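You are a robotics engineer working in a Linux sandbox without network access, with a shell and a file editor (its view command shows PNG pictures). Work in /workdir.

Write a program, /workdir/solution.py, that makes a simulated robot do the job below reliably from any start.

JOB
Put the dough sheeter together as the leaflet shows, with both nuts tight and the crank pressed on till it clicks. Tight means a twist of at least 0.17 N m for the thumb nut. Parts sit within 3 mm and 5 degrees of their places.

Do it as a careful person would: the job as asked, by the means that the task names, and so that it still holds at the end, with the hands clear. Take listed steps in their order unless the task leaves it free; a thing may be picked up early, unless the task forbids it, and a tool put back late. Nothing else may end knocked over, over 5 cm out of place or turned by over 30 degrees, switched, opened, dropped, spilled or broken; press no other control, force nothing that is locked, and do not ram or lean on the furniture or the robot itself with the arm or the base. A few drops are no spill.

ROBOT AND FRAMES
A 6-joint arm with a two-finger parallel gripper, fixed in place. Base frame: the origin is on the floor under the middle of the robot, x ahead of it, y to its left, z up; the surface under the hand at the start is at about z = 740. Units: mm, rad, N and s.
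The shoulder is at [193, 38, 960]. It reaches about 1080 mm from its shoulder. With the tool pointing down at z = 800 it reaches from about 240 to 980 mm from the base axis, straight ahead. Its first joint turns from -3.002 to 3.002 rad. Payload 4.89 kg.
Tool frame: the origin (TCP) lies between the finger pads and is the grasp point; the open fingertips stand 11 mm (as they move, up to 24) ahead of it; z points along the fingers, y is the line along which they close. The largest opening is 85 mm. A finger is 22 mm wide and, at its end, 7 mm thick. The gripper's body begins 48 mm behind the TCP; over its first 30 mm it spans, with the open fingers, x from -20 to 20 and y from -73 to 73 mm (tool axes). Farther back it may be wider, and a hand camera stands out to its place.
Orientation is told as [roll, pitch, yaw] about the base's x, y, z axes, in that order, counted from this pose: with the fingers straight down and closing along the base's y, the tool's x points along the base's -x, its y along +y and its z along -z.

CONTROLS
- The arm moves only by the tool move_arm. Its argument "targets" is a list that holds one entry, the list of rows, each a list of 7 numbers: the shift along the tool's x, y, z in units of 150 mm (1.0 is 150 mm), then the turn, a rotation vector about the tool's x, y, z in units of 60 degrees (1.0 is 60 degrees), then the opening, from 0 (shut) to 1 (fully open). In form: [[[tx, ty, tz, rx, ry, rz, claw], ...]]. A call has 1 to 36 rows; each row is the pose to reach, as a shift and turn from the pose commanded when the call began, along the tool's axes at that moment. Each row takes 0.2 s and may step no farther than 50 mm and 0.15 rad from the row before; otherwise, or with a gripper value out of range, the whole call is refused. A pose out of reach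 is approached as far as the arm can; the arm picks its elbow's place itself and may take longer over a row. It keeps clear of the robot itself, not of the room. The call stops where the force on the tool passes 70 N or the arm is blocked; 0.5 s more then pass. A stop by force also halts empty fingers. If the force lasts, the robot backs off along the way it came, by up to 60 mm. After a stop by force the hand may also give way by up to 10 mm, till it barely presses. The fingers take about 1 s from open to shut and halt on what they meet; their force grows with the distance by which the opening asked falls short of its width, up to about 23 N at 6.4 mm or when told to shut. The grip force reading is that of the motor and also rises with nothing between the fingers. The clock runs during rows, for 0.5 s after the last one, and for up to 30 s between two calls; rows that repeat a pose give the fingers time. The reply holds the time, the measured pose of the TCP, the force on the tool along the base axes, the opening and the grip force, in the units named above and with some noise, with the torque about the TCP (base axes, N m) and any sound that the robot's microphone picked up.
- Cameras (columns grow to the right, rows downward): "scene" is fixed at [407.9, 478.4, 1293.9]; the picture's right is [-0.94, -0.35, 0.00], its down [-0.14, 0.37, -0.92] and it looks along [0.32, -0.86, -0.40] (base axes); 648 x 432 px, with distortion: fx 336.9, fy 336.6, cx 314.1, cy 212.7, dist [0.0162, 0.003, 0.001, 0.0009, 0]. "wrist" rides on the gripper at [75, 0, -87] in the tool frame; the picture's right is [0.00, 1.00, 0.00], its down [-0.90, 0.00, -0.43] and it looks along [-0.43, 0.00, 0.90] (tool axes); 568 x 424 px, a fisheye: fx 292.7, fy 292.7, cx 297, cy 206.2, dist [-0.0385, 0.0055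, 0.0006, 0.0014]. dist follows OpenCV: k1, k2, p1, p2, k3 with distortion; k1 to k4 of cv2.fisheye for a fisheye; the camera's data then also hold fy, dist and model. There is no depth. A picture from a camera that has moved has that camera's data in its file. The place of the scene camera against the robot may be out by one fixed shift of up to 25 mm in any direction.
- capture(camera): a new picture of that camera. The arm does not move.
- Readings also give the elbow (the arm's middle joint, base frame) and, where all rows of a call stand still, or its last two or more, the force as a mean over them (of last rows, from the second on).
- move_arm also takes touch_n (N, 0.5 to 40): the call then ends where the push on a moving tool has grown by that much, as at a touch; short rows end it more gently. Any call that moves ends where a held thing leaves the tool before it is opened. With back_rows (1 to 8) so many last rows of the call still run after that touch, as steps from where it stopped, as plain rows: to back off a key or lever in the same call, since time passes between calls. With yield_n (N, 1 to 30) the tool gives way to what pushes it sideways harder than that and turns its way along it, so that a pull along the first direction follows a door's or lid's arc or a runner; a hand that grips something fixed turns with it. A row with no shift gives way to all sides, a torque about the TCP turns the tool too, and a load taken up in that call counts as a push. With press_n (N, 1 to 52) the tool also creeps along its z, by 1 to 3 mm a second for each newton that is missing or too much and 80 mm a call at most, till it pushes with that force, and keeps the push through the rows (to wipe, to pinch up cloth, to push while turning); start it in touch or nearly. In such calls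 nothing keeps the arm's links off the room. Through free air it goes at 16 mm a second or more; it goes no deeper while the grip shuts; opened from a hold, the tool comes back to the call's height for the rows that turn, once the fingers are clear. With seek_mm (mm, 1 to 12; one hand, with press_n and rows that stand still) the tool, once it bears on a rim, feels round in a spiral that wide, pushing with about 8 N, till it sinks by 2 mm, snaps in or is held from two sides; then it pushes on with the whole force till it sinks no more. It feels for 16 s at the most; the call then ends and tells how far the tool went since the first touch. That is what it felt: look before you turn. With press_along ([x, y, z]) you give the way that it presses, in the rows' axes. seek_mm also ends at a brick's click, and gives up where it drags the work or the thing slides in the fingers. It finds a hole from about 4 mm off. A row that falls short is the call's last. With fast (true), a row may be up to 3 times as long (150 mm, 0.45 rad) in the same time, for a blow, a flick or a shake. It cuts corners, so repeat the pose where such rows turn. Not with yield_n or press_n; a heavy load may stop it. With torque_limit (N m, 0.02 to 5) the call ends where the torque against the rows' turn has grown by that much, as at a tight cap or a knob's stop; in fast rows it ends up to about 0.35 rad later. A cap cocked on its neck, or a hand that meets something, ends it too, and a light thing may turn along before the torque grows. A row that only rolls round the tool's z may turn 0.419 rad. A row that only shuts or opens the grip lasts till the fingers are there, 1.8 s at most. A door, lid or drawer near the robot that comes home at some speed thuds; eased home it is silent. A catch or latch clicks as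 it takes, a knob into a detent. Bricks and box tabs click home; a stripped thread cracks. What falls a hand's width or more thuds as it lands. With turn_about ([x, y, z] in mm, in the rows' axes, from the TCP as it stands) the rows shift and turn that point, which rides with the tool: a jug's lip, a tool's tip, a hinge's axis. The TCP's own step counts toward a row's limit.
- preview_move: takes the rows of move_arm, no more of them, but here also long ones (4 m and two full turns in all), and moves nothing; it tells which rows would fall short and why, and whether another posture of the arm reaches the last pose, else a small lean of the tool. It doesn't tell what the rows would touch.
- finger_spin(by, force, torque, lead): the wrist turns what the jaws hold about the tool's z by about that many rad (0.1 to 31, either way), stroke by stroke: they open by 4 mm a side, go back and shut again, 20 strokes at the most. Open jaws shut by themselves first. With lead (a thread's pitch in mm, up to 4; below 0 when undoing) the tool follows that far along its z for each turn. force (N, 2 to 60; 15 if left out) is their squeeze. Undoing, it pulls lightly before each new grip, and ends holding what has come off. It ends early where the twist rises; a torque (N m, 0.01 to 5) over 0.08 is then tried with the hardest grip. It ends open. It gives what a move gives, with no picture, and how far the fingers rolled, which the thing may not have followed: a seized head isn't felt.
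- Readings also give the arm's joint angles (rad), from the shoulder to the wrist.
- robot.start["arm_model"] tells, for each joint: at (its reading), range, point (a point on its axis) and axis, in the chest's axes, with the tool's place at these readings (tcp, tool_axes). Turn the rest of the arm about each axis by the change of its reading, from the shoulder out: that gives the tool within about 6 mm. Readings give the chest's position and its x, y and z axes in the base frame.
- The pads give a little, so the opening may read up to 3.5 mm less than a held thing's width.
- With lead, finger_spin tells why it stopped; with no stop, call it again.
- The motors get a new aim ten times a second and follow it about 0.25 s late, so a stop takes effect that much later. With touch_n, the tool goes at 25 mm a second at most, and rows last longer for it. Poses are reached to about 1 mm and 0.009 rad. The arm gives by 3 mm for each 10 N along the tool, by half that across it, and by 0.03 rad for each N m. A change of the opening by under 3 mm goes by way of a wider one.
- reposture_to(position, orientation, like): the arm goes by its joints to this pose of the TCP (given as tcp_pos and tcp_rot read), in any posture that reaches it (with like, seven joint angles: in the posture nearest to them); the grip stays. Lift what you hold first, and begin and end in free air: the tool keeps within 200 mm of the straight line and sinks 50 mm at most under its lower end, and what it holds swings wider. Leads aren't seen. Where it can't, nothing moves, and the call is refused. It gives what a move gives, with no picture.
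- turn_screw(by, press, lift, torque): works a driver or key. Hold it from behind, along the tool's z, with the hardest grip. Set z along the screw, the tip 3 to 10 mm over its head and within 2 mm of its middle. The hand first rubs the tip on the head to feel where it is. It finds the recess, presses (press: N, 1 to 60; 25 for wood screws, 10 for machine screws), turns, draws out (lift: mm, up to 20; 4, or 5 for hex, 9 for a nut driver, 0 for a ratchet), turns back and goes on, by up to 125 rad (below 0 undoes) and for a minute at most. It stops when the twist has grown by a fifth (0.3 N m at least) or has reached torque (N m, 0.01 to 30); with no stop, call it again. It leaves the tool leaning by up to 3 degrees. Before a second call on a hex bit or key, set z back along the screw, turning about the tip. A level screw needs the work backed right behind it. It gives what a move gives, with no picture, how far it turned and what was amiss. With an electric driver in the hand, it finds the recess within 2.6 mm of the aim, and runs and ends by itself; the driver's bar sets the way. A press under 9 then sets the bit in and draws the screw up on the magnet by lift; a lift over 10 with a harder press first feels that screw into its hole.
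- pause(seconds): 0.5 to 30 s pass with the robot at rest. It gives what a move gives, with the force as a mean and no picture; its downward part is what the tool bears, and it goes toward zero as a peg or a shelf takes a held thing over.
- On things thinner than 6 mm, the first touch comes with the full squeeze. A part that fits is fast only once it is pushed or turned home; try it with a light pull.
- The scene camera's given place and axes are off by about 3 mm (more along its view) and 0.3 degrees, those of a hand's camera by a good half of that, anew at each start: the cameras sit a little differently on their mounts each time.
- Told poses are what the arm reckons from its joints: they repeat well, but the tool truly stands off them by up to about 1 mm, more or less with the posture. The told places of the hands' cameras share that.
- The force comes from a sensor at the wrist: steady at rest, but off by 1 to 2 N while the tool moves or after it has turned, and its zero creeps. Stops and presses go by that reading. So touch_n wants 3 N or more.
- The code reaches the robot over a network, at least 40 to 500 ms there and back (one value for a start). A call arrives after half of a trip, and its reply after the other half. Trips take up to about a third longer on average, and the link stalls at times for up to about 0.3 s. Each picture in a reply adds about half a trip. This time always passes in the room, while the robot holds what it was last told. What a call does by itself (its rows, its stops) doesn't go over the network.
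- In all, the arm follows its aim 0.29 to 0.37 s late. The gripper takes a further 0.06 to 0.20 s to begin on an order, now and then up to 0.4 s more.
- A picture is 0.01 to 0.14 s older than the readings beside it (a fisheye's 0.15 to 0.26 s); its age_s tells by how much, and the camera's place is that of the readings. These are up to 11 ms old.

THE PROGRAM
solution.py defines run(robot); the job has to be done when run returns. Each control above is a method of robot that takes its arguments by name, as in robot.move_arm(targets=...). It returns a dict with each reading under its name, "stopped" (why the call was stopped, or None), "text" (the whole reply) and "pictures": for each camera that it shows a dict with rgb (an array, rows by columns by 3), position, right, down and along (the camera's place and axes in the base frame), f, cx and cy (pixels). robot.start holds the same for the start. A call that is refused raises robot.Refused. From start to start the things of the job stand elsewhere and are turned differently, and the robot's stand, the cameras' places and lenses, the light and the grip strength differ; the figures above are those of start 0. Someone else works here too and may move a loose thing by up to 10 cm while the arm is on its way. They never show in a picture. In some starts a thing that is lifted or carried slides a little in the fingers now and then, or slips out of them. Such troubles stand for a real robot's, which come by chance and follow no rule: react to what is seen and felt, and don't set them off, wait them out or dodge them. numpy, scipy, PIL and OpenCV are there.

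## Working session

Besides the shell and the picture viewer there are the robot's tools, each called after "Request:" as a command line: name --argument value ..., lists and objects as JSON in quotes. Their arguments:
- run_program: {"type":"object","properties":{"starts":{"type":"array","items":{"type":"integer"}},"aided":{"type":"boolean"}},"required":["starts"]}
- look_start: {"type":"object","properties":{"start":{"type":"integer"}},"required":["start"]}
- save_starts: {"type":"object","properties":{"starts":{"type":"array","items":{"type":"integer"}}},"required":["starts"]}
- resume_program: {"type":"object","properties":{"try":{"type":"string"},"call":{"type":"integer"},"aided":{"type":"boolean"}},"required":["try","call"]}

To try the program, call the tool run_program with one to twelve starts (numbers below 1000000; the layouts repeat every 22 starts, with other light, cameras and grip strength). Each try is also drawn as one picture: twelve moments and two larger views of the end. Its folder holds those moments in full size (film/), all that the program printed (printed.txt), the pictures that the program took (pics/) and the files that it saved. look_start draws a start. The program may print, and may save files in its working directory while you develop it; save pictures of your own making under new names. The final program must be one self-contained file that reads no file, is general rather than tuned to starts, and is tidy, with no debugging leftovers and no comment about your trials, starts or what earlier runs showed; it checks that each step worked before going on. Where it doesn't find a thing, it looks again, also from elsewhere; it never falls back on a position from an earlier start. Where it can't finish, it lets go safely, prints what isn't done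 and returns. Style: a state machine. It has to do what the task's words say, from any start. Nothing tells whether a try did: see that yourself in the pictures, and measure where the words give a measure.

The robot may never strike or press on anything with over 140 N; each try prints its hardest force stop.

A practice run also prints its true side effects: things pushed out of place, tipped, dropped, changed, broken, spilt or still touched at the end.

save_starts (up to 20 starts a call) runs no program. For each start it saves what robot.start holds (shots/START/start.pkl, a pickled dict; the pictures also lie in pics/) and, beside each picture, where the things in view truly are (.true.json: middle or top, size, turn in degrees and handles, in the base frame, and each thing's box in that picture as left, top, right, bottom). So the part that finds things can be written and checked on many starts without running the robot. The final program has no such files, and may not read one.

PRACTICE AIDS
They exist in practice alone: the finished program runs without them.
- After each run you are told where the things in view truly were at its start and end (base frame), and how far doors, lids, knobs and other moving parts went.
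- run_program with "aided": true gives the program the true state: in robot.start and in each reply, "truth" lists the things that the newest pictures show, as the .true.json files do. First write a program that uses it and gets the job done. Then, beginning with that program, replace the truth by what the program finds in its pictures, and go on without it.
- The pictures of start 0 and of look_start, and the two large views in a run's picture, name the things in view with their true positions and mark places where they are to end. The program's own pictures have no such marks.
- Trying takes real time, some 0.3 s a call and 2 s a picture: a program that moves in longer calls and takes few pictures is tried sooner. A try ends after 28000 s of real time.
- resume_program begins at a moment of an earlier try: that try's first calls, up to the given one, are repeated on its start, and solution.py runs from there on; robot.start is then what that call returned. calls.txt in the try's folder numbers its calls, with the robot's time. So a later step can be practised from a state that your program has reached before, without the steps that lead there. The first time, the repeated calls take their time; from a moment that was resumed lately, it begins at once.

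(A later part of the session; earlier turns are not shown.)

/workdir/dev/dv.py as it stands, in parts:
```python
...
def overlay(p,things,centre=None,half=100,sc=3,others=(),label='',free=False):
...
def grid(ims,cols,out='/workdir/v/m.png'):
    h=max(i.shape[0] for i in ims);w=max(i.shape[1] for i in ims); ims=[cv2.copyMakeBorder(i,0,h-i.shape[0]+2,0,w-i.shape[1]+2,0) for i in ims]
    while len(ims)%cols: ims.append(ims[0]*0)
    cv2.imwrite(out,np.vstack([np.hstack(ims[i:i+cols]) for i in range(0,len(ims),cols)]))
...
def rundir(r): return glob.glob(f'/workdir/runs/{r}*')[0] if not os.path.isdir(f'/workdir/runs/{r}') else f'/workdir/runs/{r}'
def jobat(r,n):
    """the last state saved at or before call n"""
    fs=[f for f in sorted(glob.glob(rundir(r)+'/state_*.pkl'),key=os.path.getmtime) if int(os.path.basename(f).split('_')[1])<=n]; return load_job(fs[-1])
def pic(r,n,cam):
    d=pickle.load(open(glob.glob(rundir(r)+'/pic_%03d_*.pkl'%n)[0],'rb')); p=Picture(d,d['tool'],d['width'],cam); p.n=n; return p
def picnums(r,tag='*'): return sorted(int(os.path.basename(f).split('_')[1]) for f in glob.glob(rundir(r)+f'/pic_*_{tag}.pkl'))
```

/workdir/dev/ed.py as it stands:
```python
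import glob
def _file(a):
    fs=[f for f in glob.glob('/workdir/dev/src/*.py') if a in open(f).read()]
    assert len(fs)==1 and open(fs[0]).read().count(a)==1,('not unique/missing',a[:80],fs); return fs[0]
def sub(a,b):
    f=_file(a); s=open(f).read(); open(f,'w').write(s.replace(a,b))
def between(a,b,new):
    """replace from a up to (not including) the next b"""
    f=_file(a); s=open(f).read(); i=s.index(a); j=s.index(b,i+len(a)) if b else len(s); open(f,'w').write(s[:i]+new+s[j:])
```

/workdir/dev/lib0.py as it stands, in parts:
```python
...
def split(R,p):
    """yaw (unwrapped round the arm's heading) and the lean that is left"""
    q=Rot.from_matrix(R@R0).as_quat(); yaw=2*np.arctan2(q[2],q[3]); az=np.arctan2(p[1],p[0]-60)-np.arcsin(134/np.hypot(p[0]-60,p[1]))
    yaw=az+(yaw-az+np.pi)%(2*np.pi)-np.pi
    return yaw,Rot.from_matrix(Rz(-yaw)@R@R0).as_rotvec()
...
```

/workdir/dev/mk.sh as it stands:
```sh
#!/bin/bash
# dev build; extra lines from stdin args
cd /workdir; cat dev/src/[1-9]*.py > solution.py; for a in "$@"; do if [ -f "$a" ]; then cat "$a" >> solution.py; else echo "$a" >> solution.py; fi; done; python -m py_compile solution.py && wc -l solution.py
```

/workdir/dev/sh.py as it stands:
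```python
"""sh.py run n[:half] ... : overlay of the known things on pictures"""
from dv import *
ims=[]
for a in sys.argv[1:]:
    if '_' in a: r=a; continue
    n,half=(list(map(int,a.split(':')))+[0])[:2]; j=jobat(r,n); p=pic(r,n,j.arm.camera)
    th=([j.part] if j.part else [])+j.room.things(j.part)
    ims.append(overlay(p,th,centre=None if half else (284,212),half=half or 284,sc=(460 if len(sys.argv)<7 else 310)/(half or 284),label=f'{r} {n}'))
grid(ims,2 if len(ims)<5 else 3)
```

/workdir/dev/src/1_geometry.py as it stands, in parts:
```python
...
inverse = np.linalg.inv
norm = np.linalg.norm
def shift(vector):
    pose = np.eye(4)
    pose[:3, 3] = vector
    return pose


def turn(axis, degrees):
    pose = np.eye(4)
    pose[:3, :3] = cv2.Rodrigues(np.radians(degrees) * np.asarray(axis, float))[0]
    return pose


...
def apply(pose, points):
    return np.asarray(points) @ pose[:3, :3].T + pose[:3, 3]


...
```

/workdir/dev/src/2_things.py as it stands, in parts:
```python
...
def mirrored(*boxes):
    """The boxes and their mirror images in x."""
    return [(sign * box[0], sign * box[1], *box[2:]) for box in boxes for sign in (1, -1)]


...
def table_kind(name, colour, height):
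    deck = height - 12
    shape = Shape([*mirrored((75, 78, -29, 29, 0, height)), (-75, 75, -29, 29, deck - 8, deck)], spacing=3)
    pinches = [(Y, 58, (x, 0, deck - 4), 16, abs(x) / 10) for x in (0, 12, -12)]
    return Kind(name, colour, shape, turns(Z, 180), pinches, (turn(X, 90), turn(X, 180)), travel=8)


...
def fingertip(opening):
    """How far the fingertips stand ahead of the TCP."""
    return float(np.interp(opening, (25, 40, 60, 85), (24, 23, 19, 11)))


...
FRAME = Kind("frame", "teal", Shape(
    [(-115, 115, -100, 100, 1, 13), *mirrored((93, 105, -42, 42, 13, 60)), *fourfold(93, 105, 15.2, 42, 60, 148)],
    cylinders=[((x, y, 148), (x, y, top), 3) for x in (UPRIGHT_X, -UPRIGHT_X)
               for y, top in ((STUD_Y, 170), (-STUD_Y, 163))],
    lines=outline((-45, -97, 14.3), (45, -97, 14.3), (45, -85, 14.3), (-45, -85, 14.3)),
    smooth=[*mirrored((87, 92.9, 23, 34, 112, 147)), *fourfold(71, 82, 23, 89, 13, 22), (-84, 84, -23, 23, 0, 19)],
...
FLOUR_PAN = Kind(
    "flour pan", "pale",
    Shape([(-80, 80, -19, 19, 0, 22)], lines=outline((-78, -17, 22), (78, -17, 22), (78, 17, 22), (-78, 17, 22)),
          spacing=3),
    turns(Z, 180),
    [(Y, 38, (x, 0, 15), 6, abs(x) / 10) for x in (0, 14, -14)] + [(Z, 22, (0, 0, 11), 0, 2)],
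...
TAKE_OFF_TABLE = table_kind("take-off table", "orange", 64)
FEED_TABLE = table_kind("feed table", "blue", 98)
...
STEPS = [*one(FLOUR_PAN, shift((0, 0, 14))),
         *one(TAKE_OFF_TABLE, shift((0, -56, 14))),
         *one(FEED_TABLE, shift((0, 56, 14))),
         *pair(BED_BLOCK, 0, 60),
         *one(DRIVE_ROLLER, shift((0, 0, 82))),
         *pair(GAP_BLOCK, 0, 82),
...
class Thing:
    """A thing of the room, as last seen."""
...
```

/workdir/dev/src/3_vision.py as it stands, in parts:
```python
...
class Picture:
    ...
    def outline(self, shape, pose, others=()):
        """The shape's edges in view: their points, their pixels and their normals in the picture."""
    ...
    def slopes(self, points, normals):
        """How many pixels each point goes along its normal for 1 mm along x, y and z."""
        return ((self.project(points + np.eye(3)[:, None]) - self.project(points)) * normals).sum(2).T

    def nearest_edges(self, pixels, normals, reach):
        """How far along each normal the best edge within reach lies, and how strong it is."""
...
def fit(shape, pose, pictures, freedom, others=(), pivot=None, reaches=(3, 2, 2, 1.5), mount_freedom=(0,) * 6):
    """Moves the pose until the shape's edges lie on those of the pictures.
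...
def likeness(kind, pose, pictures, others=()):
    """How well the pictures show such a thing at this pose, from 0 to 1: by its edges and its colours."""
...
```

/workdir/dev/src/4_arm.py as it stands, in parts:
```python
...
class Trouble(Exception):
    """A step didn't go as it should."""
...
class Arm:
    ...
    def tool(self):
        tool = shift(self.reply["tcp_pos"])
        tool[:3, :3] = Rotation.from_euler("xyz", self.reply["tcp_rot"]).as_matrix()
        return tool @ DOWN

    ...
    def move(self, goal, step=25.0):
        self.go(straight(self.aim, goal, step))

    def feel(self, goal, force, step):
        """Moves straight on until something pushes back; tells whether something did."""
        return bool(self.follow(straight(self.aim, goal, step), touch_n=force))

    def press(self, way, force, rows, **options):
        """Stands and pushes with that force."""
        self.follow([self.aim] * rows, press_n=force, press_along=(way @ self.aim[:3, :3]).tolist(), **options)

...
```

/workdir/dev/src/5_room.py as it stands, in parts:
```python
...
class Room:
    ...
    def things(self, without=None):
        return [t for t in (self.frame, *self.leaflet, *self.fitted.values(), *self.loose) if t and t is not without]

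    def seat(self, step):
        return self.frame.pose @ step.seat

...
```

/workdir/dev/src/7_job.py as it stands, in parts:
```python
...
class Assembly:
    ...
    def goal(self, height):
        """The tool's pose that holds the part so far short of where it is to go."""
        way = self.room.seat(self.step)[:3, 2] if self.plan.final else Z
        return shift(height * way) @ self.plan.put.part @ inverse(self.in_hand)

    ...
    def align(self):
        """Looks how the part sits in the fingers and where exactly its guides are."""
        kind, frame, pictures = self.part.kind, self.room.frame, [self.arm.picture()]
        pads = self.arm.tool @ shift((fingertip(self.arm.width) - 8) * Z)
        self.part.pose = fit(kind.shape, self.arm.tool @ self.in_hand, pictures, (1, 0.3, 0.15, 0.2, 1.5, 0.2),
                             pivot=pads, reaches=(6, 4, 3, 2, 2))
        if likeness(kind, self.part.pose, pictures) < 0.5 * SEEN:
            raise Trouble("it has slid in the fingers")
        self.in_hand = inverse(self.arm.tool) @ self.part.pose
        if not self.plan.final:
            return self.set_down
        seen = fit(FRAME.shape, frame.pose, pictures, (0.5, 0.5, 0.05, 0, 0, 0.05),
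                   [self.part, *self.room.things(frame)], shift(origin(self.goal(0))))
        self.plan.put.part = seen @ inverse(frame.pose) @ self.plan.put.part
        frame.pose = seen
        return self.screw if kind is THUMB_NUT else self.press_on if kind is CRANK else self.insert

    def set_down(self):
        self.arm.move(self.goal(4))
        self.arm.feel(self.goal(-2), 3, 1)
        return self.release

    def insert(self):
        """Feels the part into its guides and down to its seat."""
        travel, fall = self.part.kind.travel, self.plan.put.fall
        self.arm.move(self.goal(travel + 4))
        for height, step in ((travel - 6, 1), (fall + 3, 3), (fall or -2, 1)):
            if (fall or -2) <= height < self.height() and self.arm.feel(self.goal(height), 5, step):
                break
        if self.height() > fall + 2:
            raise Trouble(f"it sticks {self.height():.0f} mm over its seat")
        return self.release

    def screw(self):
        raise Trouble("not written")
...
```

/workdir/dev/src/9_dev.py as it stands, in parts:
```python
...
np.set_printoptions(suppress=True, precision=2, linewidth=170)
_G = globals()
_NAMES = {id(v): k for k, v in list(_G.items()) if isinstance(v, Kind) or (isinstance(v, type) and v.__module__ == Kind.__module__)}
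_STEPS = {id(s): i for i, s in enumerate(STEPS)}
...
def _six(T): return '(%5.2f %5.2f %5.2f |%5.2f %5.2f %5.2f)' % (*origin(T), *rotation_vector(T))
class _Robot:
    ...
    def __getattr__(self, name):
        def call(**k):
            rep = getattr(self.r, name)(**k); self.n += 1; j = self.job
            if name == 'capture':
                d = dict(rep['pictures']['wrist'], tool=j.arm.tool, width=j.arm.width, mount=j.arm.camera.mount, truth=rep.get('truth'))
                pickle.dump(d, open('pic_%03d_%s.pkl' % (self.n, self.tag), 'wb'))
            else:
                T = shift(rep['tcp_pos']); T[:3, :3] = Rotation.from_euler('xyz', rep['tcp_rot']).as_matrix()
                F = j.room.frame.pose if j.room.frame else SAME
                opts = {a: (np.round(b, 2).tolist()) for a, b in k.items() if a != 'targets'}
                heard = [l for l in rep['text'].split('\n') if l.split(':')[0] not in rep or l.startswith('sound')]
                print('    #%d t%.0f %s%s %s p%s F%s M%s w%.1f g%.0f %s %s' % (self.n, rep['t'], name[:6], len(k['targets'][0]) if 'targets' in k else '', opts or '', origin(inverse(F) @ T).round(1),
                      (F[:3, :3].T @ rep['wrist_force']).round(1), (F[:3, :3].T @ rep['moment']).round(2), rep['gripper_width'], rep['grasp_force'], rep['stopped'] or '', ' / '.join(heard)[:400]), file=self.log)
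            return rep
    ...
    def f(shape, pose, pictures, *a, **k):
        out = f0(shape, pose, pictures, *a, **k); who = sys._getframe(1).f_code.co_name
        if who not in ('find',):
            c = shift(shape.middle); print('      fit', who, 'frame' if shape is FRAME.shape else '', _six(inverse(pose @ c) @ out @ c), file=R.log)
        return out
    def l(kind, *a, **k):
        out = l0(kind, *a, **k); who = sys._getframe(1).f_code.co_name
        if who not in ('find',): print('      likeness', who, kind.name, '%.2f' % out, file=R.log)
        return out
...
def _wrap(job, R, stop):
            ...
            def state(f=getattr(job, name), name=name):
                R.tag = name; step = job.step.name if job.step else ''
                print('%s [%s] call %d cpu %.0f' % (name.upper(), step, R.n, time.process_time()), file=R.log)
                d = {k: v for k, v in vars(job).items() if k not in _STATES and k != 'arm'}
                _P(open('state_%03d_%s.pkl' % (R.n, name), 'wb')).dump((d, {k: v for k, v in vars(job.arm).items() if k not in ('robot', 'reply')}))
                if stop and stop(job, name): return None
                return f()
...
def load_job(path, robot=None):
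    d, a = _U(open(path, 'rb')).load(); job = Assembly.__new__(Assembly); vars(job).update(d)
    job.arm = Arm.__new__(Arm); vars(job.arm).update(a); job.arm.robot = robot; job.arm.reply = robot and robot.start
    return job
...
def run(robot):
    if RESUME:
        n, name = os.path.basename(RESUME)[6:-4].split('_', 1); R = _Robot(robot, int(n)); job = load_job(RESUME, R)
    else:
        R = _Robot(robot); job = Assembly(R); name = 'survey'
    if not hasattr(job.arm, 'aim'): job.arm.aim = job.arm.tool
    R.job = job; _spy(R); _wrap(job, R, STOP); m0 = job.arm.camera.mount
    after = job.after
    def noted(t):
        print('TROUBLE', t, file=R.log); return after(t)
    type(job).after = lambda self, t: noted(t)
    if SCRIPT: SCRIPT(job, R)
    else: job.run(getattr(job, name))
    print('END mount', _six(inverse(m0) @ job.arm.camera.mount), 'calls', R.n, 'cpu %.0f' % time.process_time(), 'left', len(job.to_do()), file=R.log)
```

```bash
cd /workdir/dev; export OMP_NUM_THREADS=1 OPENBLAS_NUM_THREADS=1; python - <<'E'
from ed import *
between("        travel, fall = self.part.kind.travel","        return self.release\n\n    def screw",'''        travel, fall = self.part.kind.travel, self.plan.put.fall
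        self.arm.move(self.goal(travel + 4))
        for height, step in ((travel - 6, 1), (fall + 3, 3), (fall or -2, 1)):
            if (fall or -2) <= height < self.height() and self.arm.feel(self.goal(height), 5, step):
                break
        if self.height() > fall + 1.5:
            self.arm.press(-Z, 9, 3, seek_mm=3)
        if self.height() > fall + 2:
            raise Trouble(f"it sticks {self.height():.0f} mm over its seat")
''')
sub("(1, 0.3, 0.15, 0.2, 1.5, 0.2)","(0.5, 0.3, 0.1, 0.1, 0.1, 0.1)")
sub("heard = [l for l in rep['text'].split('\\n') if l.split(':')[0] not in rep or l.startswith('sound')]","heard = [l for l in rep['text'].split('\\n') if not l.startswith(('t:', 'tcp', 'wrist', 'moment', 'gr', 'joint', 'elbow', 'chest', 'stopped', 'mean'))]")
sub("rep['stopped'] or '', ' / '","(rep['stopped'] or '').split('; the commanded')[0].replace('the force on the tool changed by as much as was asked', 'touch').replace('stopped in ', ''), ' / '")
E
./mk.sh
```

```text
1410 solution.py
```

Request:
run_program --starts '[16,12,0]'

```text
start 16: the program ran to its end; ended at 140 s after 46 calls; force stops 0; side effects: sheeter pan is still touched; picture: runs/013_start16/film.png
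truly, at the start (base frame, mm): feed table middle [838.0, -366.0, 789.0], turned 36.0 degrees; take-off table middle [729.0, -335.0, 772.0], turned -131.0 degrees; flour pan middle [471.0, -829.0, 751.0], turned 55.0 degrees; bed block middle [928.0, -275.0, 751.0], turned 157.0 degrees; bed block middle [309.0, -526.0, 751.0], turned -6.0 degrees; gap block middle [969.0, -390.0, 761.0], turned 21.0 degrees; gap block middle [353.0, -684.0, 761.0], turned -176.0 degrees; top block middle [473.0, -331.0, 750.0], turned 135.0 degrees; top block middle [272.0, -630.0, 750.0], turned -67.0 degrees; plain roller middle [691.0, -214.0, 774.0], turned -35.0 degrees; drive roller middle [621.0, -182.0, 774.0], turned -25.0 degrees; finger guard middle [424.0, -742.0, 776.0], turned -135.0 degrees; cap bar middle [372.0, -407.0, 746.0], turned 79.0 degrees; cap bar middle [402.0, -618.0, 746.0], turned 104.0 degrees; thumb nut middle [664.0, -588.0, 748.0], turned -174.0 degrees; thumb nut middle [192.0, -620.0, 748.0], turned 104.0 degrees
truly, at the end (base frame, mm): feed table middle [838.0, -366.0, 789.0], turned 36.0 degrees; take-off table middle [729.0, -335.0, 772.0], turned -131.0 degrees; flour pan middle [530.0, -481.0, 765.0], turned -135.0 degrees; bed block middle [928.0, -275.0, 751.0], turned 157.0 degrees; bed block middle [309.0, -526.0, 751.0], turned -6.0 degrees; gap block middle [969.0, -390.0, 761.0], turned 21.0 degrees; gap block middle [353.0, -684.0, 761.0], turned -176.0 degrees; top block middle [473.0, -331.0, 750.0], turned 135.0 degrees; top block middle [272.0, -630.0, 750.0], turned -67.0 degrees; plain roller middle [691.0, -214.0, 774.0], turned -35.0 degrees; drive roller middle [621.0, -182.0, 774.0], turned -25.0 degrees; finger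 guard middle [424.0, -742.0, 776.0], turned -135.0 degrees; cap bar middle [372.0, -407.0, 746.0], turned 79.0 degrees; cap bar middle [402.0, -618.0, 746.0], turned 104.0 degrees; thumb nut middle [664.0, -588.0, 748.0], turned -174.0 degrees; thumb nut middle [192.0, -620.0, 748.0], turned 104.0 degrees
flour pan: it sticks 2 mm over its seat

start 12: the program ran to its end; ended at 200 s after 68 calls; force stops 0; side effects: sheeter out is still touched; picture: runs/013_start12/film.png
truly, at the start (base frame, mm): feed table middle [706.0, -423.0, 789.0], turned -105.0 degrees; take-off table middle [609.0, -333.0, 772.0], turned -131.0 degrees; flour pan middle [324.0, -664.0, 751.0], turned -124.0 degrees; bed block middle [805.0, -525.0, 751.0], turned 58.0 degrees; bed block middle [247.0, -517.0, 751.0], turned 65.0 degrees; gap block middle [796.0, -181.0, 761.0], turned 84.0 degrees; gap block middle [229.0, -618.0, 761.0], turned 132.0 degrees; top block middle [533.0, -607.0, 750.0], turned -14.0 degrees; top block middle [160.0, -717.0, 750.0], turned 11.0 degrees; plain roller middle [646.0, -176.0, 774.0], turned -48.0 degrees; drive roller middle [585.0, -130.0, 774.0], turned -38.0 degrees; finger guard middle [369.0, -759.0, 776.0], turned -150.0 degrees; cap bar middle [282.0, -434.0, 746.0], turned -167.0 degrees; cap bar middle [197.0, -539.0, 746.0], turned -141.0 degrees; thumb nut middle [432.0, -249.0, 748.0], turned 136.0 degrees; thumb nut middle [126.0, -546.0, 748.0], turned -7.0 degrees
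truly, at the end (base frame, mm): feed table middle [706.0, -423.0, 789.0], turned -105.0 degrees; take-off table middle [420.0, -441.0, 807.0], turned 45.0 degrees; flour pan middle [460.0, -481.0, 765.0], turned -135.0 degrees; bed block middle [805.0, -525.0, 751.0], turned 58.0 degrees; bed block middle [247.0, -517.0, 751.0], turned 65.0 degrees; gap block middle [796.0, -181.0, 761.0], turned 84.0 degrees; gap block middle [229.0, -618.0, 761.0], turned 132.0 degrees; top block middle [533.0, -607.0, 750.0], turned -14.0 degrees; top block middle [160.0, -717.0, 750.0], turned 11.0 degrees; plain roller middle [646.0, -176.0, 774.0], turned -48.0 degrees; drive roller middle [585.0, -130.0, 774.0], turned -38.0 degrees; finger guard middle [369.0, -759.0, 776.0], turned -150.0 degrees; cap bar middle [282.0, -434.0, 746.0], turned -167.0 degrees; cap bar middle [197.0, -539.0, 746.0], turned -141.0 degrees; thumb nut middle [432.0, -249.0, 748.0], turned 136.0 degrees; thumb nut middle [126.0, -546.0, 748.0], turned -7.0 degrees
take-off table: it has slid in the fingers

start 0: the program did not end by itself; ended at 24833 s after 11674 calls; force stops 0; side effects: none; picture: runs/013_start0/film.png
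truly, at the start (base frame, mm): feed table middle [756.0, -345.0, 789.0], turned -127.0 degrees; take-off table middle [663.0, -314.0, 772.0], turned -137.0 degrees; flour pan middle [441.0, -848.0, 751.0], turned -174.0 degrees; bed block middle [878.0, -218.0, 751.0], turned -4.0 degrees; bed block middle [271.0, -442.0, 751.0], turned 109.0 degrees; gap block middle [878.0, -363.0, 761.0], turned 41.0 degrees; gap block middle [223.0, -497.0, 761.0], turned -96.0 degrees; top block middle [350.0, -623.0, 750.0], turned 172.0 degrees; top block middle [152.0, -543.0, 750.0], turned -11.0 degrees; plain roller middle [656.0, -180.0, 774.0], turned -44.0 degrees; drive roller middle [592.0, -138.0, 774.0], turned -34.0 degrees; finger guard middle [391.0, -669.0, 776.0], turned -136.0 degrees; cap bar middle [166.0, -607.0, 746.0], turned 131.0 degrees; cap bar middle [109.0, -691.0, 746.0], turned 59.0 degrees; thumb nut middle [430.0, -279.0, 748.0], turned -2.0 degrees; thumb nut middle [332.0, -542.0, 748.0], turned -139.0 degrees
truly, at the end (base frame, mm): feed table middle [535.0, -485.0, 803.0], turned 45.0 degrees; take-off table middle [455.0, -406.0, 786.0], turned 45.0 degrees; flour pan middle [495.0, -446.0, 765.0], turned -135.0 degrees; bed block middle [566.0, -375.0, 811.0], turned 45.0 degrees; gap block middle [878.0, -363.0, 761.0], turned 41.0 degrees; gap block middle [223.0, -497.0, 761.0], turned -96.0 degrees; top block middle [350.0, -623.0, 750.0], turned 172.0 degrees; top block middle [784.0, -269.0, 750.0], turned 90.0 degrees; plain roller middle [657.0, -180.0, 774.0], turned 135.0 degrees; drive roller middle [484.0, -457.0, 822.0], turned -45.0 degrees; finger guard middle [391.0, -669.0, 776.0], turned -136.0 degrees; cap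 bar middle [199.0, -613.0, 746.0], turned 180.0 degrees; cap bar middle [109.0, -691.0, 746.0], turned 59.0 degrees; thumb nut middle [430.0, -279.0, 748.0], turned -2.0 degrees; thumb nut middle [332.0, -542.0, 748.0], turned -139.0 degrees; crank middle [220.0, -749.0, 775.0], turned 61.0 degrees
```

```bash
cd /workdir/runs; du -sh 013_start0; df -h /workdir | tail -1; cd 013_start0; ls | wc -l; ls | awk -F_ '/^(pic|state)_/ && $2+0>300' | xargs rm; ls pics | awk -F_ '$1+0>300{print "pics/"$0}' | xargs rm; head -700 log.txt > l && mv l log.txt; grep -n "^[A-Z]" log.txt | awk '/PREPARE/' | head -20; sed -n '/^ALIGN/,/^CHOOSE/p' log.txt | cut -c1-170 | head -120
```

```text
2.6G	013_start0
/dev/vda        252G  4.9G   77G   6% /
10001
26:PREPARE [flour pan] call 35 cpu 34
61:PREPARE [take-off table] call 51 cpu 35
90:PREPARE [take-off table] call 65 cpu 37
125:PREPARE [feed table] call 82 cpu 39
161:PREPARE [left bed block] call 98 cpu 40
195:PREPARE [right bed block] call 115 cpu 42
232:PREPARE [drive roller] call 132 cpu 45
269:PREPARE [left gap block] call 149 cpu 49
300:PREPARE [left gap block] call 164 cpu 55
330:PREPARE [left gap block] call 178 cpu 60
360:PREPARE [left gap block] call 192 cpu 65
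390:PREPARE [left gap block] call 206 cpu 70
420:PREPARE [left gap block] call 220 cpu 74
450:PREPARE [left gap block] call 234 cpu 78
480:PREPARE [left gap block] call 248 cpu 83
510:PREPARE [left gap block] call 262 cpu 87
540:PREPARE [left gap block] call 276 cpu 92
570:PREPARE [left gap block] call 290 cpu 98
600:PREPARE [left gap block] call 304 cpu 102
630:PREPARE [left gap block] call 318 cpu 107
ALIGN [flour pan] call 42 cpu 35
      fit align  ( 0.07  0.16 -0.02 |-0.00 -0.01 -0.01)
      likeness align flour pan 0.49
      fit align frame (-0.20  0.12  0.01 |-0.00 -0.00 -0.00)
INSERT [flour pan] call 43 cpu 35
    #44 t130 move_a2  p[-9.4  0.1 55.3] F[-0.2  0.6 -1. ] M[-0.1  -0.03  0.04] w37.8 g23  
    #45 t133 move_a11 {'touch_n': 5} p[-9.8 -0.4 48.6] F[ 0.1 -0.6 -0.2] M[ 0.11  0.03 -0.02] w37.8 g23 row 11: touch 
    #46 t143 move_a3 {'press_n': 9, 'press_along': [-0.25, -0.0, 0.97], 'seek_mm': 3} p[-10.1   0.3  45.2] F[-0.  -2.   0.3] M[0.04 0.17 0.03] w37.8 g23 row 3: it sank an
RELEASE [flour pan] call 46 cpu 35
    #47 t145 move_a3  p[-10.2   0.3  45.2] F[ 0.6 -0.2 -0.6] M[ 0.06  0.13 -0.03] w47.2 g0  
    #48 t147 move_a7  p[ 2.2  0.9 88.7] F[ 0.3 -0.6  0. ] M[ 0.09  0.08 -0.05] w47.2 g0  
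VERIFY [flour pan] call 48 cpu 35
      fit verify  ( 0.05  0.24  0.01 |-0.11 -0.00 -0.22)
      likeness verify flour pan 0.51
CHOOSE [flour pan] call 49 cpu 35
ALIGN [take-off table] call 58 cpu 36
      fit align  (-0.36  0.20 -0.03 |-0.00  0.01  0.05)
      likeness align feed table 0.40
SET_DOWN [take-off table] call 59 cpu 36
    #60 t173 move_a2  p[-514.9  -27.6   89.3] F[-0.1 -2.2 -1.4] M[ 0.29  0.12 -0.12] w57.3 g23  
    #61 t175 move_a6 {'touch_n': 3} p[-514.7  -27.6   85.1] F[ 0.   0.6 -0.3] M[-0.13 -0.03 -0.03] w57.3 g22 row 6: touch 
RELEASE [take-off table] call 61 cpu 36
    #62 t177 move_a3  p[-514.7  -27.6   85.1] F[ 0.2  0.4 -0.6] M[-0.06  0.01 -0.03] w74.9 g0  
    #63 t179 move_a7  p[-514.2  -28.   130.1] F[ 0.9  0.4 -0.3] M[-0.05  0.12 -0.01] w74.9 g0  
CHOOSE [take-off table] call 63 cpu 36
ALIGN [take-off table] call 73 cpu 37
      fit align  ( 0.85 -0.06 -0.01 |-0.00 -0.01 -0.06)
      likeness align take-off table 0.51
      fit align frame ( 0.13  0.07  0.01 | 0.00  0.00  0.02)
INSERT [take-off table] call 74 cpu 37
    #75 t208 move_a2  p[ -0.6 -56.1  77.3] F[ 2.2 -5.7 -1.5] M[ 0.8   0.66 -0.31] w57.3 g22  
    #76 t210 move_a10 {'touch_n': 5} p[ -0.4 -56.1  73.8] F[-0.1 -0.5 -1.6] M[ 0.04 -0.06  0.01] w57.3 g23 row 7: touch 
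    #77 t225 move_a3 {'press_n': 9, 'press_along': [0.0, 0.0, 1.0], 'seek_mm': 3} p[  1.1 -56.4  64.4] F[-1.8  0.1 -0.3] M[0.01 0.07 0.07] w57.7 g22 row 3: it sank and be
RELEASE [take-off table] call 77 cpu 37
    #78 t227 move_a3  p[  1.  -56.4  64.4] F[-0.6 -0.8 -0.6] M[ 0.12 -0.11 -0.  ] w67.5 g0  
    #79 t229 move_a7  p[  1.4 -57.2 109.3] F[-0.4 -0.9 -0.3] M[ 0.1  -0.06 -0.  ] w67.5 g0  
VERIFY [take-off table] call 79 cpu 37
      fit verify  ( 0.56 -0.47 -0.89 | 0.23 -0.19 -0.40)
      likeness verify take-off table 0.44
CHOOSE [take-off table] call 80 cpu 37
ALIGN [feed table] call 89 cpu 39
      fit align  ( 0.27  0.12 -0.04 |-0.00 -0.06  0.00)
      likeness align feed table 0.62
      fit align frame ( 0.09 -0.02 -0.00 |-0.00 -0.00 -0.01)
INSERT [feed table] call 90 cpu 39
    #91 t258 move_a2  p[ -0.3  56.4 110.1] F[ 1.  -4.7 -2.1] M[ 0.64  0.37 -0.21] w57.3 g23  
    #92 t260 move_a10 {'touch_n': 5} p[  0.4  56.4 107.1] F[ 0.7  0.4 -0.4] M[-0.04 -0.01 -0.08] w57.3 g23 row 8: touch 
    #93 t279 move_a3 {'press_n': 9, 'press_along': [-0.0, 0.0, 1.0], 'seek_mm': 3} p[ 2.7 55.8 96.4] F[-2.8 -0.3  5.7] M[ 0.04 -0.01 -1.08] w57.7 g23  the tool went since
RELEASE [feed table] call 93 cpu 40
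    #94 t281 move_a3  p[ 2.7 55.8 96.4] F[-0.2 -0.1 -0.6] M[ 0.04 -0.04 -0.03] w67.5 g0  
    #95 t283 move_a7  p[  3.1  55.1 138.4] F[-0.1  0.2 -0.6] M[-0.02 -0.01 -0.02] w67.5 g0  
VERIFY [feed table] call 95 cpu 40
      fit verify  ( 0.27 -0.14 -1.14 | 0.12 -0.34  0.30)
      likeness verify feed table 0.57
CHOOSE [feed table] call 96 cpu 40
ALIGN [left bed block] call 105 cpu 41
      fit align  ( 0.16 -0.03 -0.00 |-0.02 -0.01 -0.00)
      likeness align bed block 0.69
      fit align frame (-0.08 -0.13 -0.00 | 0.00  0.00  0.01)
INSERT [left bed block] call 106 cpu 41
    #107 t310 move_a2  p[-98.9   0.2 187.5] F[ 0.9 -2.5 -0.6] M[ 0.34  0.27 -0.13] w24.2 g23  
    #108 t313 move_a11 {'touch_n': 5} p[-98.6  -0.1 177.5] F[-0.8  0.1 -0.6] M[-0.01 -0.1   0.  ] w24.2 g23  
    #109 t318 move_a25 {'touch_n': 5} p[-99.1  -0.4 104.9] F[-0.4  0.   0.1] M[ 0.01 -0.08  0.01] w24.2 g22  
    #110 t320 move_a3 {'touch_n': 5} p[-99.1  -0.5 102.8] F[ 0.8  0.1 -0.7] M[-0.01  0.12 -0.02] w24.2 g23  
RELEASE [left bed block] call 110 cpu 41
    #111 t322 move_a3  p[-99.4  -0.3 101.5] F[0.7 0.4 0.2] M[-0.07  0.13  0.01] w32.8 g0  
    #112 t324 move_a7  p[-98.9   0.1 146.8] F[ 1.1  0.4 -0.5] M[-0.04  0.14 -0.03] w32.8 g0  
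VERIFY [left bed block] call 112 cpu 41
      fit verify  (-0.09  0.09  0.70 |-0.03  0.01  0.20)
      likeness verify bed block 0.00
CHOOSE [left bed block] call 113 cpu 41
ALIGN [right bed block] call 122 cpu 43
      fit align  ( 0.22 -0.65  0.03 |-0.02 -0.01 -0.02)
      likeness align bed block 0.65
      fit align frame (-0.26 -0.41  0.00 | 0.00  0.00  0.01)
INSERT [right bed block] call 123 cpu 43
    #124 t352 move_a2  p[ 98.9  -0.3 188.2] F[-0.1  1.3 -0.3] M[-0.18 -0.1   0.09] w24.2 g23  
    #125 t355 move_a11 {'touch_n': 5} p[ 99.   -1.  177.6] F[-0.5  0.1 -0.1] M[-0.01 -0.06 -0.01] w24.2 g23  
    #126 t360 move_a25 {'touch_n': 5} p[ 99.   -0.4 106. ] F[-0.3  0.3  0.1] M[-0.05 -0.04 -0.01] w24.2 g23  
    #127 t362 move_a4 {'touch_n': 5} p[ 99.   -0.6 102.8] F[ 0.5 -0.2 -1. ] M[0.05 0.05 0.02] w24.2 g23  
RELEASE [right bed block] call 127 cpu 43
    #128 t364 move_a3  p[ 99.   -0.5 102.8] F[ 0.8 -0.3 -0.8] M[ 0.04  0.1  -0.  ] w32.8 g0  
    #129 t366 move_a7  p[ 99.3  -0.4 147.1] F[ 0.7 -0.4 -0.9] M[0.06 0.08 0.02] w32.8 g0  
VERIFY [right bed block] call 129 cpu 43
      fit verify  (-0.09  0.08  0.39 |-0.05 -0.15  0.14)
      likeness verify bed block 0.00
CHOOSE [right bed block] call 130 cpu 43
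ALIGN [drive roller] call 139 cpu 49
      fit align  ( 0.52 -0.23  0.00 |-0.00  0.00 -0.01)
      likeness align drive roller 0.69
      fit align frame ( 0.02 -0.20  0.01 | 0.00  0.00  0.03)
INSERT [drive roller] call 140 cpu 49
    #141 t396 move_a2  p[ -0.8  -9.7 169.6] F[-0.1 -2.2 -3.7] M[ 0.19 -0.01 -0.02] w39.8 g22  
    #142 t399 move_a11 {'touch_n': 5} p[ -0.5  -9.8 160. ] F[ 0.6 -0.1 -2.8] M[-0.13  0.06  0.05] w39.8 g23  
    #143 t404 move_a19 {'touch_n': 5} p[ -0.2  -9.  105. ] F[-0.  -0.6 -4.5] M[ 0.08  0.02 -0.  ] w39.8 g23  
    #144 t405 move_a4 {'touch_n': 5} p[ -0.7  -9.7 101.7] F[ 0.6  0.1 -3.2] M[-0.1   0.04  0.07] w39.8 g23  
RELEASE [drive roller] call 144 cpu 49
    #145 t407 move_a3  p[ -0.8  -9.6 101.8] F[ 0.6  0.1 -0.1] M[0.01 0.07 0.07] w49.1 g0  
    #146 t409 move_a7  p[ -0.3 -38.2 135.7] F[ 0.4  0.4 -0.1] M[-0.03  0.03  0.02] w49.1 g0  
VERIFY [drive roller] call 146 cpu 49
      fit verify  (-0.05  0.57  0.86 | 0.01 -0.25  0.05)
      likeness verify drive roller 0.66
CHOOSE [drive roller] call 147 cpu 49
ALIGN [left gap block] call 157 cpu 54
      fit align  ( 0.20 -0.36 -0.02 |-0.01  0.01 -0.03)
      likeness align top block 0.67
SET_DOWN [left gap block] call 158 cpu 54
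    #159 t443 move_a2  p[-328.5   80.5   39.5] F[-0.3  3.9 -0.4] M[-0.54 -0.25  0.21] w24.2 g22  
    #160 t445 move_a6 {'touch_n': 3} p[-328.4   80.5   35.9] F[0.  0.  1.2] M[ 0.01 -0.01 -0.  ] w24.2 g23 row 6: touch 
RELEASE [left gap block] call 160 cpu 54
    #161 t447 move_a3  p[-328.5   80.5   35.9] F[-0.3 -0.3  0.8] M[ 0.04 -0.04 -0.  ] w41.0 g0  
    #162 t449 move_a7  p[-328.5   80.4   81.3] F[-0.4 -0.8 -0.4] M[ 0.09 -0.04 -0.03] w41.0 g0  
CHOOSE [left gap block] call 162 cpu 54
ALIGN [left gap block] call 171 cpu 59
      fit align  (-0.04 -0.70 -0.03 |-0.00  0.00  0.00)
      likeness align cap bar 0.59
SET_DOWN [left gap block] call 172 cpu 59
    #173 t480 move_a2  p[325.9 -87.7  30.2] F[-0.4  1.3 -0.5] M[-0.16 -0.15  0.04] w24.2 g23  
    #174 t482 move_a7 {'touch_n': 3} p[326.2 -87.7  26.6] F[-0.3 -0.4  0.4] M[ 0.06 -0.01  0.01] w24.2 g23 row 7: touch 
RELEASE [left gap block] call 174 cpu 59
```

```bash
cd /workdir/dev; export OMP_NUM_THREADS=1 OPENBLAS_NUM_THREADS=1; python - <<'E'
from ed import *
sub("            rep = getattr(self.r, name)(**k); self.n += 1; j = self.job","            if self.n > 750 or time.time() - _T0 > 1500: raise RuntimeError('dev limit')\n            rep = getattr(self.r, name)(**k); self.n += 1; j = self.job")
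sub("_G = globals()\n","_G = globals(); _T0 = time.time()\n")
sub("                R.tag = name; step","                if time.time() - _T0 > 1500: raise RuntimeError('dev limit')\n                R.tag = name; step")
sub("'calls', R.n, 'cpu %.0f' % time.process_time(),","'calls', R.n, 'cpu %.0f wall %.0f' % (time.process_time(), time.time() - _T0),")
E
cd ../runs; ls -l --time-style=full-iso 013_start0/state_{000,033,098,149,290}* | awk '{print $7,$9}'; tail -9 013_start16/log.txt | cut -c1-260; tail -12 013_start12/log.txt | cut -c1-200; cd ../dev; python sh.py 013_start12 68 013_start0 113 106 147
```

```text
22:40:40.978319609 013_start0/state_000_survey.pkl
22:42:28.609892593 013_start0/state_033_choose.pkl
22:42:28.610573023 013_start0/state_033_locate.pkl
22:46:21.963502980 013_start0/state_098_prepare.pkl
22:46:22.805913176 013_start0/state_098_reach.pkl
22:49:15.273070691 013_start0/state_149_prepare.pkl
22:49:19.734598572 013_start0/state_149_reach.pkl
22:55:29.333936228 013_start0/state_290_prepare.pkl
22:55:33.701362404 013_start0/state_290_reach.pkl
      fit align  ( 0.58  0.03 -0.17 | 0.00 -0.02  0.00)
      likeness align flour pan 0.42
      fit align frame (-0.14  0.04  0.00 |-0.00 -0.00 -0.02)
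INSERT [flour pan] call 43 cpu 35
    #44 t130 move_a2  p[-10.3  -0.4  54.9] F[-1.3 -5.3 -1.7] M[ 0.69 -0.13 -0.47] w38.2 g44  
    #45 t132 move_a11 {'touch_n': 5} p[-10.    0.4  50.8] F[-0.2 -0.9  1.3] M[ 0.13 -0.2  -0.04] w38.2 g43 row 8: touch 
    #46 t140 move_a3 {'press_n': 9, 'press_along': [-0.25, 0.0, 0.97], 'seek_mm': 3} p[-9.5 -0.4 48. ] F[ 0.1 -0.7  1.4] M[0.16 0.11 0.05] w38.2 g44 row 3: it sank and bears again, or is held from two sides the tool went since the first touch: [-0.7, 0.0, -2.5
TROUBLE it sticks 2 mm over its seat
END mount ( 0.75  0.17 -2.58 | 0.00  0.03  0.10) calls 46 cpu 35 left 17
    #63 t185 move_a9 {'touch_n': 6} p[-209.5    2.1   51.4] F[-0.5 -0.1 -0.4] M[ 0.01 -0.07 -0.  ] w74.0 g0  
GRASP [take-off table] call 63 cpu 39
    #64 t187 move_a3  p[-209.5    2.1   51.7] F[-0.3 -0.4  2.1] M[-0.03 -0.14 -0.03] w57.4 g28  
    #65 t189 move_a6  p[-209.5    1.5   71. ] F[-0.4  0.2 -1.8] M[-0.04 -0.06 -0.  ] w57.4 g28  
CARRY [take-off table] call 65 cpu 39
    #66 t196 move_a31  p[-20.6 -46.8 246.9] F[-5.6 -7.7  0.4] M[ 1.39 -0.83  0.21] w57.4 g28  
    #67 t199 move_a11  p[ -0.4 -56.   87. ] F[-6.2 -7.9  1.2] M[ 1.41 -0.95  0.2 ] w57.4 g27  
ALIGN [take-off table] call 67 cpu 40
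      fit align  ( 0.04  0.13 -0.02 | 0.00 -0.02  0.01)
      likeness align take-off table 0.17
TROUBLE it has slid in the fingers
END mount (-0.24  0.15 -1.28 |-0.33  0.20  0.08) calls 68 cpu 40 left 16
```

View /workdir/v/m.png

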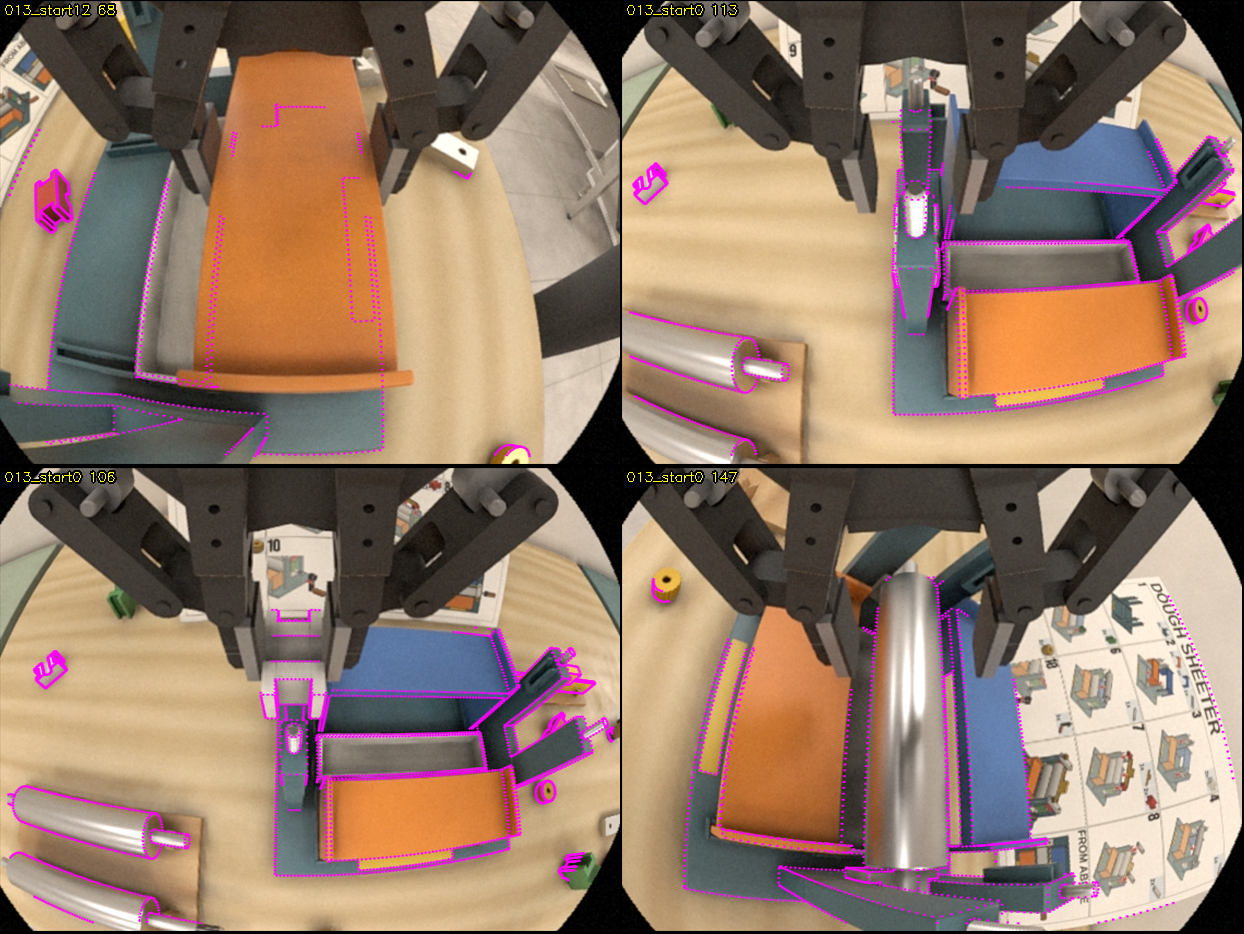

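```bash
cd /workdir/dev; export OMP_NUM_THREADS=1 OPENBLAS_NUM_THREADS=1; sed -i 's/_T0 > 1500/_T0 > 3000/' src/9_dev.py; cat >> dv.py <<'E'
def edge_report(shape,obs,reach=4,least=15):
    """obs: (pose, picture, others); prints how far each straight edge is off"""
    G={}
    for pose,p,others in obs:
        pts,px,nm=p.outline(shape,pose,others)
        if not len(pts): continue
        off,st=p.nearest_edges(px,nm,reach); sl=p.slopes(pts,nm)@pose[:3,:3]; loc=apply(inverse(pose),pts)
        for l,o,s,g in zip(loc,off,st,sl):
            k=norm(shape.fixed_edges[:,:3]-l,axis=1)
            if k.min()>.01 or s<6: continue
            d=abs(shape.fixed_edges[k.argmin(),3:])
            if d.max()<.9999: continue
            G.setdefault(tuple('*' if d[i]>.5 else float(round(l[i],2)) for i in range(3)),[]).append((*g,o,p.n))
    for k,v in sorted(G.items(),key=lambda kv:str(kv[0])):
        v=np.array(v)
        if len(v)<least: continue
        w=np.ones(len(v))
        for _ in range(8):
            H=v[:,:3].T@(v[:,:3]*w[:,None])+np.eye(3)*.01*len(v); x=np.linalg.solve(H,v[:,:3].T@(v[:,3]*w)); r=v[:,3]-v[:,:3]@x; w=1/(1+(r/.5)**2)
        sd=np.sqrt(np.diag(inverse(H))*len(v))*.3
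        print('  ',k,'n',len(v),'views',len(set(v[:,4])),' '.join('%s%+.2f(%.1f)'%('xyz'[i],x[i],sd[i]) for i in range(3) if k[i]!='*'),'res %.2f'%np.median(abs(r)))
E
cat > t7.py <<'E'
from dv import *
r='013_start0'; j=jobat(r,148); cam=j.arm.camera; room=j.room
for st in STEPS[1:3]:
    t=room.fitted[st]; ns=[n for n in picnums(r,'align')+picnums(r,'verify') if (79 if st is STEPS[1] else 95)<n<148]
    P=[pic(r,n,cam) for n in ns]; O=[]
    for n in ns:
        jj=jobat(r,n); O.append([x for x in jj.room.things()+[jj.part] if x.kind is not t.kind])
    pose=fit(t.kind.shape,room.seat(st),P,(3,3,.01,.01,.01,1),[x for x in O[2] if x.kind in (FRAME,FEED_TABLE,TAKE_OFF_TABLE)],reaches=(5,4,3,2,2))
    print(st.name,_six(inverse(room.frame.pose)@pose)); edge_report(t.kind.shape,[(pose,p,o) for p,o in zip(P,O)])
E
sed -i 's/^from dv import \*/from dv import *\nfrom dv import _six/' t7.py; python t7.py
```

```text
take-off table ( 0.19 -55.89 14.00 | 0.00 -0.00 -0.45)
   ('*', -29.0, 44.0) n 31 views 1 y-0.15(0.3) z-0.01(3.0) res 0.06
   ('*', -29.0, 52.0) n 400 views 9 y+0.24(0.3) z-0.56(0.9) res 0.25
   ('*', 29.0, 44.0) n 80 views 2 y+0.16(1.2) z-0.13(2.3) res 0.10
   ('*', 29.0, 52.0) n 392 views 9 y-0.30(0.3) z+0.12(0.7) res 0.32
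   (-75.0, '*', 44.0) n 39 views 3 x+1.45(0.2) z+0.10(3.0) res 0.24
   (-75.0, '*', 52.0) n 94 views 5 x+1.48(0.2) z+0.10(0.8) res 0.15
   (-75.0, '*', 64.0) n 133 views 7 x+1.47(0.2) z+0.40(0.8) res 0.21
   (-75.0, -29.0, '*') n 31 views 5 x+1.61(0.3) y+0.51(0.5) res 0.21
   (-75.0, 29.0, '*') n 43 views 6 x+1.70(0.3) y-0.25(0.7) res 0.35
   (-78.0, '*', 64.0) n 133 views 7 x+0.66(0.2) z+0.31(0.9) res 0.28
   (-78.0, 29.0, '*') n 69 views 5 x+0.54(0.5) y-0.30(1.5) res 0.52
   (75.0, '*', 44.0) n 38 views 2 x-0.31(0.2) z+0.02(3.0) res 0.25
   (75.0, '*', 52.0) n 88 views 5 x-0.34(0.3) z-0.17(0.7) res 0.29
   (75.0, '*', 64.0) n 114 views 6 x-0.31(0.2) z-0.21(0.7) res 0.18
   (75.0, 29.0, '*') n 24 views 4 x-0.43(0.2) y+0.42(0.5) res 0.06
   (78.0, '*', 64.0) n 114 views 6 x+0.67(0.3) z-0.07(0.8) res 0.46
   (78.0, 29.0, '*') n 37 views 4 x+0.82(0.4) y-1.01(1.1) res 0.46
feed table ( 0.03 56.52 14.00 |-0.00  0.00  0.42)
   ('*', -29.0, 78.0) n 225 views 5 y+0.41(0.9) z-0.35(1.2) res 0.19
   ('*', -29.0, 86.0) n 247 views 6 y+0.24(0.3) z-0.35(0.5) res 0.20
   ('*', 29.0, 86.0) n 112 views 4 y-0.26(0.3) z-0.17(0.6) res 0.13
   (-75.0, '*', 86.0) n 54 views 4 x+1.11(0.3) z-0.02(0.7) res 0.35
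   (-75.0, '*', 98.0) n 49 views 3 x+1.50(0.2) z+3.20(0.7) res 0.42
   (-75.0, -29.0, '*') n 87 views 5 x+0.35(0.6) y-1.88(0.5) res 0.23
   (-78.0, '*', 98.0) n 50 views 3 x+0.27(0.2) z+0.30(0.6) res 0.09
   (-78.0, -29.0, '*') n 88 views 6 x-0.01(0.6) y+0.03(0.5) res 0.22
   (75.0, '*', 78.0) n 18 views 1 x-0.87(0.2) z-0.02(3.0) res 0.28
   (75.0, '*', 86.0) n 62 views 4 x-0.95(0.4) z+0.44(0.6) res 0.20
   (75.0, '*', 98.0) n 49 views 3 x-0.81(0.4) z+2.81(0.7) res 0.35
   (75.0, -29.0, '*') n 105 views 6 x-0.84(0.4) y-2.00(0.5) res 0.19
   (78.0, '*', 98.0) n 50 views 3 x+0.09(0.4) z-0.36(0.6) res 0.16
   (78.0, -29.0, '*') n 108 views 6 x-0.03(0.4) y+0.10(0.5) res 0.14
```

```bash
cd /workdir/dev; export OMP_NUM_THREADS=1 OPENBLAS_NUM_THREADS=1; python - <<'E'
from ed import *
sub("[*mirrored((75, 78, -29, 29, 0, height)), (-75, 75,","[*mirrored((74, 78, -29, 29, 0, height)), (-74, 74,")
sub("turn(X, 180)), travel=8)","turn(X, 180)), travel=10)")
E
echo "six=_six" >> dv.py
cat > t8.py <<'E'
from dv import *
ims=[]
for r,ns in (('010_',None),('013_start16',None),('013_start12',None),('013_start0',None)):
  for n in picnums(r,'align'):
    if n>175: continue
    j=load_job(glob.glob(rundir(r)+'/state_%03d_align.pkl'%(n-1))[0]); p=pic(r,n,j.arm.camera); k=j.part.kind
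    pads=p.tool@shift((fingertip(p.data['width'])-8)*Z); g=p.tool@j.in_hand
    a=fit(k.shape,g,[p],(.5,.3,.1,.1,.1,.1),pivot=pads,reaches=(6,4,3,2,2)); b=fit(k.shape,a,[p],(3,.3,3,.2,4,.2),pivot=pads,reaches=(8,6,4,3,2,2))
    print(r,n,k.name[:10],six(inverse(pads)@a@inverse(g)@pads),'%.2f'%likeness(k,a,[p]),six(inverse(pads)@b@inverse(g)@pads),'%.2f'%likeness(k,b,[p]))
    if k is FLOUR_PAN or r=='013_start12': ims.append(overlay(p,[Thing(k,a)],centre=(297,130),half=110,sc=2.6,label=f'{r} {n}'))
grid(ims,3)
E
python t8.py
```

```text
010_ 47 flour pan (-0.16 -0.20 -0.01 | 0.01  0.00 -0.03) 0.53 (-0.22 -0.18  0.05 | 0.02  0.28 -0.08) 0.54
010_ 70 feed table ( 0.91 -0.09  0.01 | 0.00 -0.02  0.04) 0.49 ( 1.00  0.10  1.26 |-0.00  0.11  0.15) 0.67
010_ 89 take-off t ( 0.58 -0.08  0.06 |-0.00 -0.06 -0.02) 0.70 ( 0.58 -0.07  0.64 |-0.00 -0.07 -0.07) 0.73
013_start16 43 flour pan (-0.60  0.03  0.02 | 0.00 -0.02 -0.00) 0.42 (-1.54  0.05  2.13 | 0.00  1.41 -0.02) 0.59
013_start12 51 flour pan (-0.07 -0.16  0.01 | 0.00 -0.01 -0.04) 0.52 (-0.06 -0.14  0.17 | 0.00  0.07 -0.08) 0.52
013_start12 68 take-off t (-0.10  0.13  0.02 |-0.00 -0.02 -0.00) 0.55 (-0.49 -0.03  0.54 |-0.00 -0.96 -0.02) 0.77
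013_start0 43 flour pan (-0.07  0.16  0.01 |-0.00 -0.01  0.01) 0.49 (-0.09  0.17  0.21 | 0.00  0.00  0.01) 0.48
013_start0 59 feed table ( 0.67  0.21  0.04 | 0.01 -0.07  0.03) 0.50 ( 0.70  0.28  0.63 | 0.00 -0.10  0.10) 0.52
013_start0 74 take-off t ( 0.14 -0.07 -0.00 | 0.00 -0.03  0.08) 0.65 (-0.01  0.15  0.86 |-0.00 -0.52  0.29) 0.77
013_start0 90 feed table ( 0.75  0.10  0.03 | 0.00 -0.06 -0.00) 0.70 ( 0.76  0.29  0.73 | 0.01 -0.10 -0.02) 0.77
013_start0 106 bed block (-0.03  0.16  0.00 |-0.01 -0.02  0.00) 0.69 ( 0.05  0.17 -0.03 |-0.03 -0.93 -0.00) 0.69
013_start0 123 bed block (-0.64  0.22 -0.03 |-0.01 -0.02  0.02) 0.65 (-0.19  0.23 -0.60 |-0.01 -1.60  0.06) 0.66
013_start0 140 drive roll ( 0.52  0.22 -0.00 |-0.00 -0.00  0.01) 0.69 ( 0.58  0.24 -0.24 |-0.00 -0.27  0.01) 0.69
013_start0 158 top block (-0.36  0.20  0.02 | 0.01 -0.01  0.03) 0.67 (-0.53  0.21  0.54 | 0.08 -0.85  0.11) 0.69
013_start0 172 cap bar ( 0.70  0.04  0.03 |-0.00  0.00 -0.00) 0.59 ( 0.45  0.07  0.61 |-0.00 -0.39 -0.01) 0.66
```

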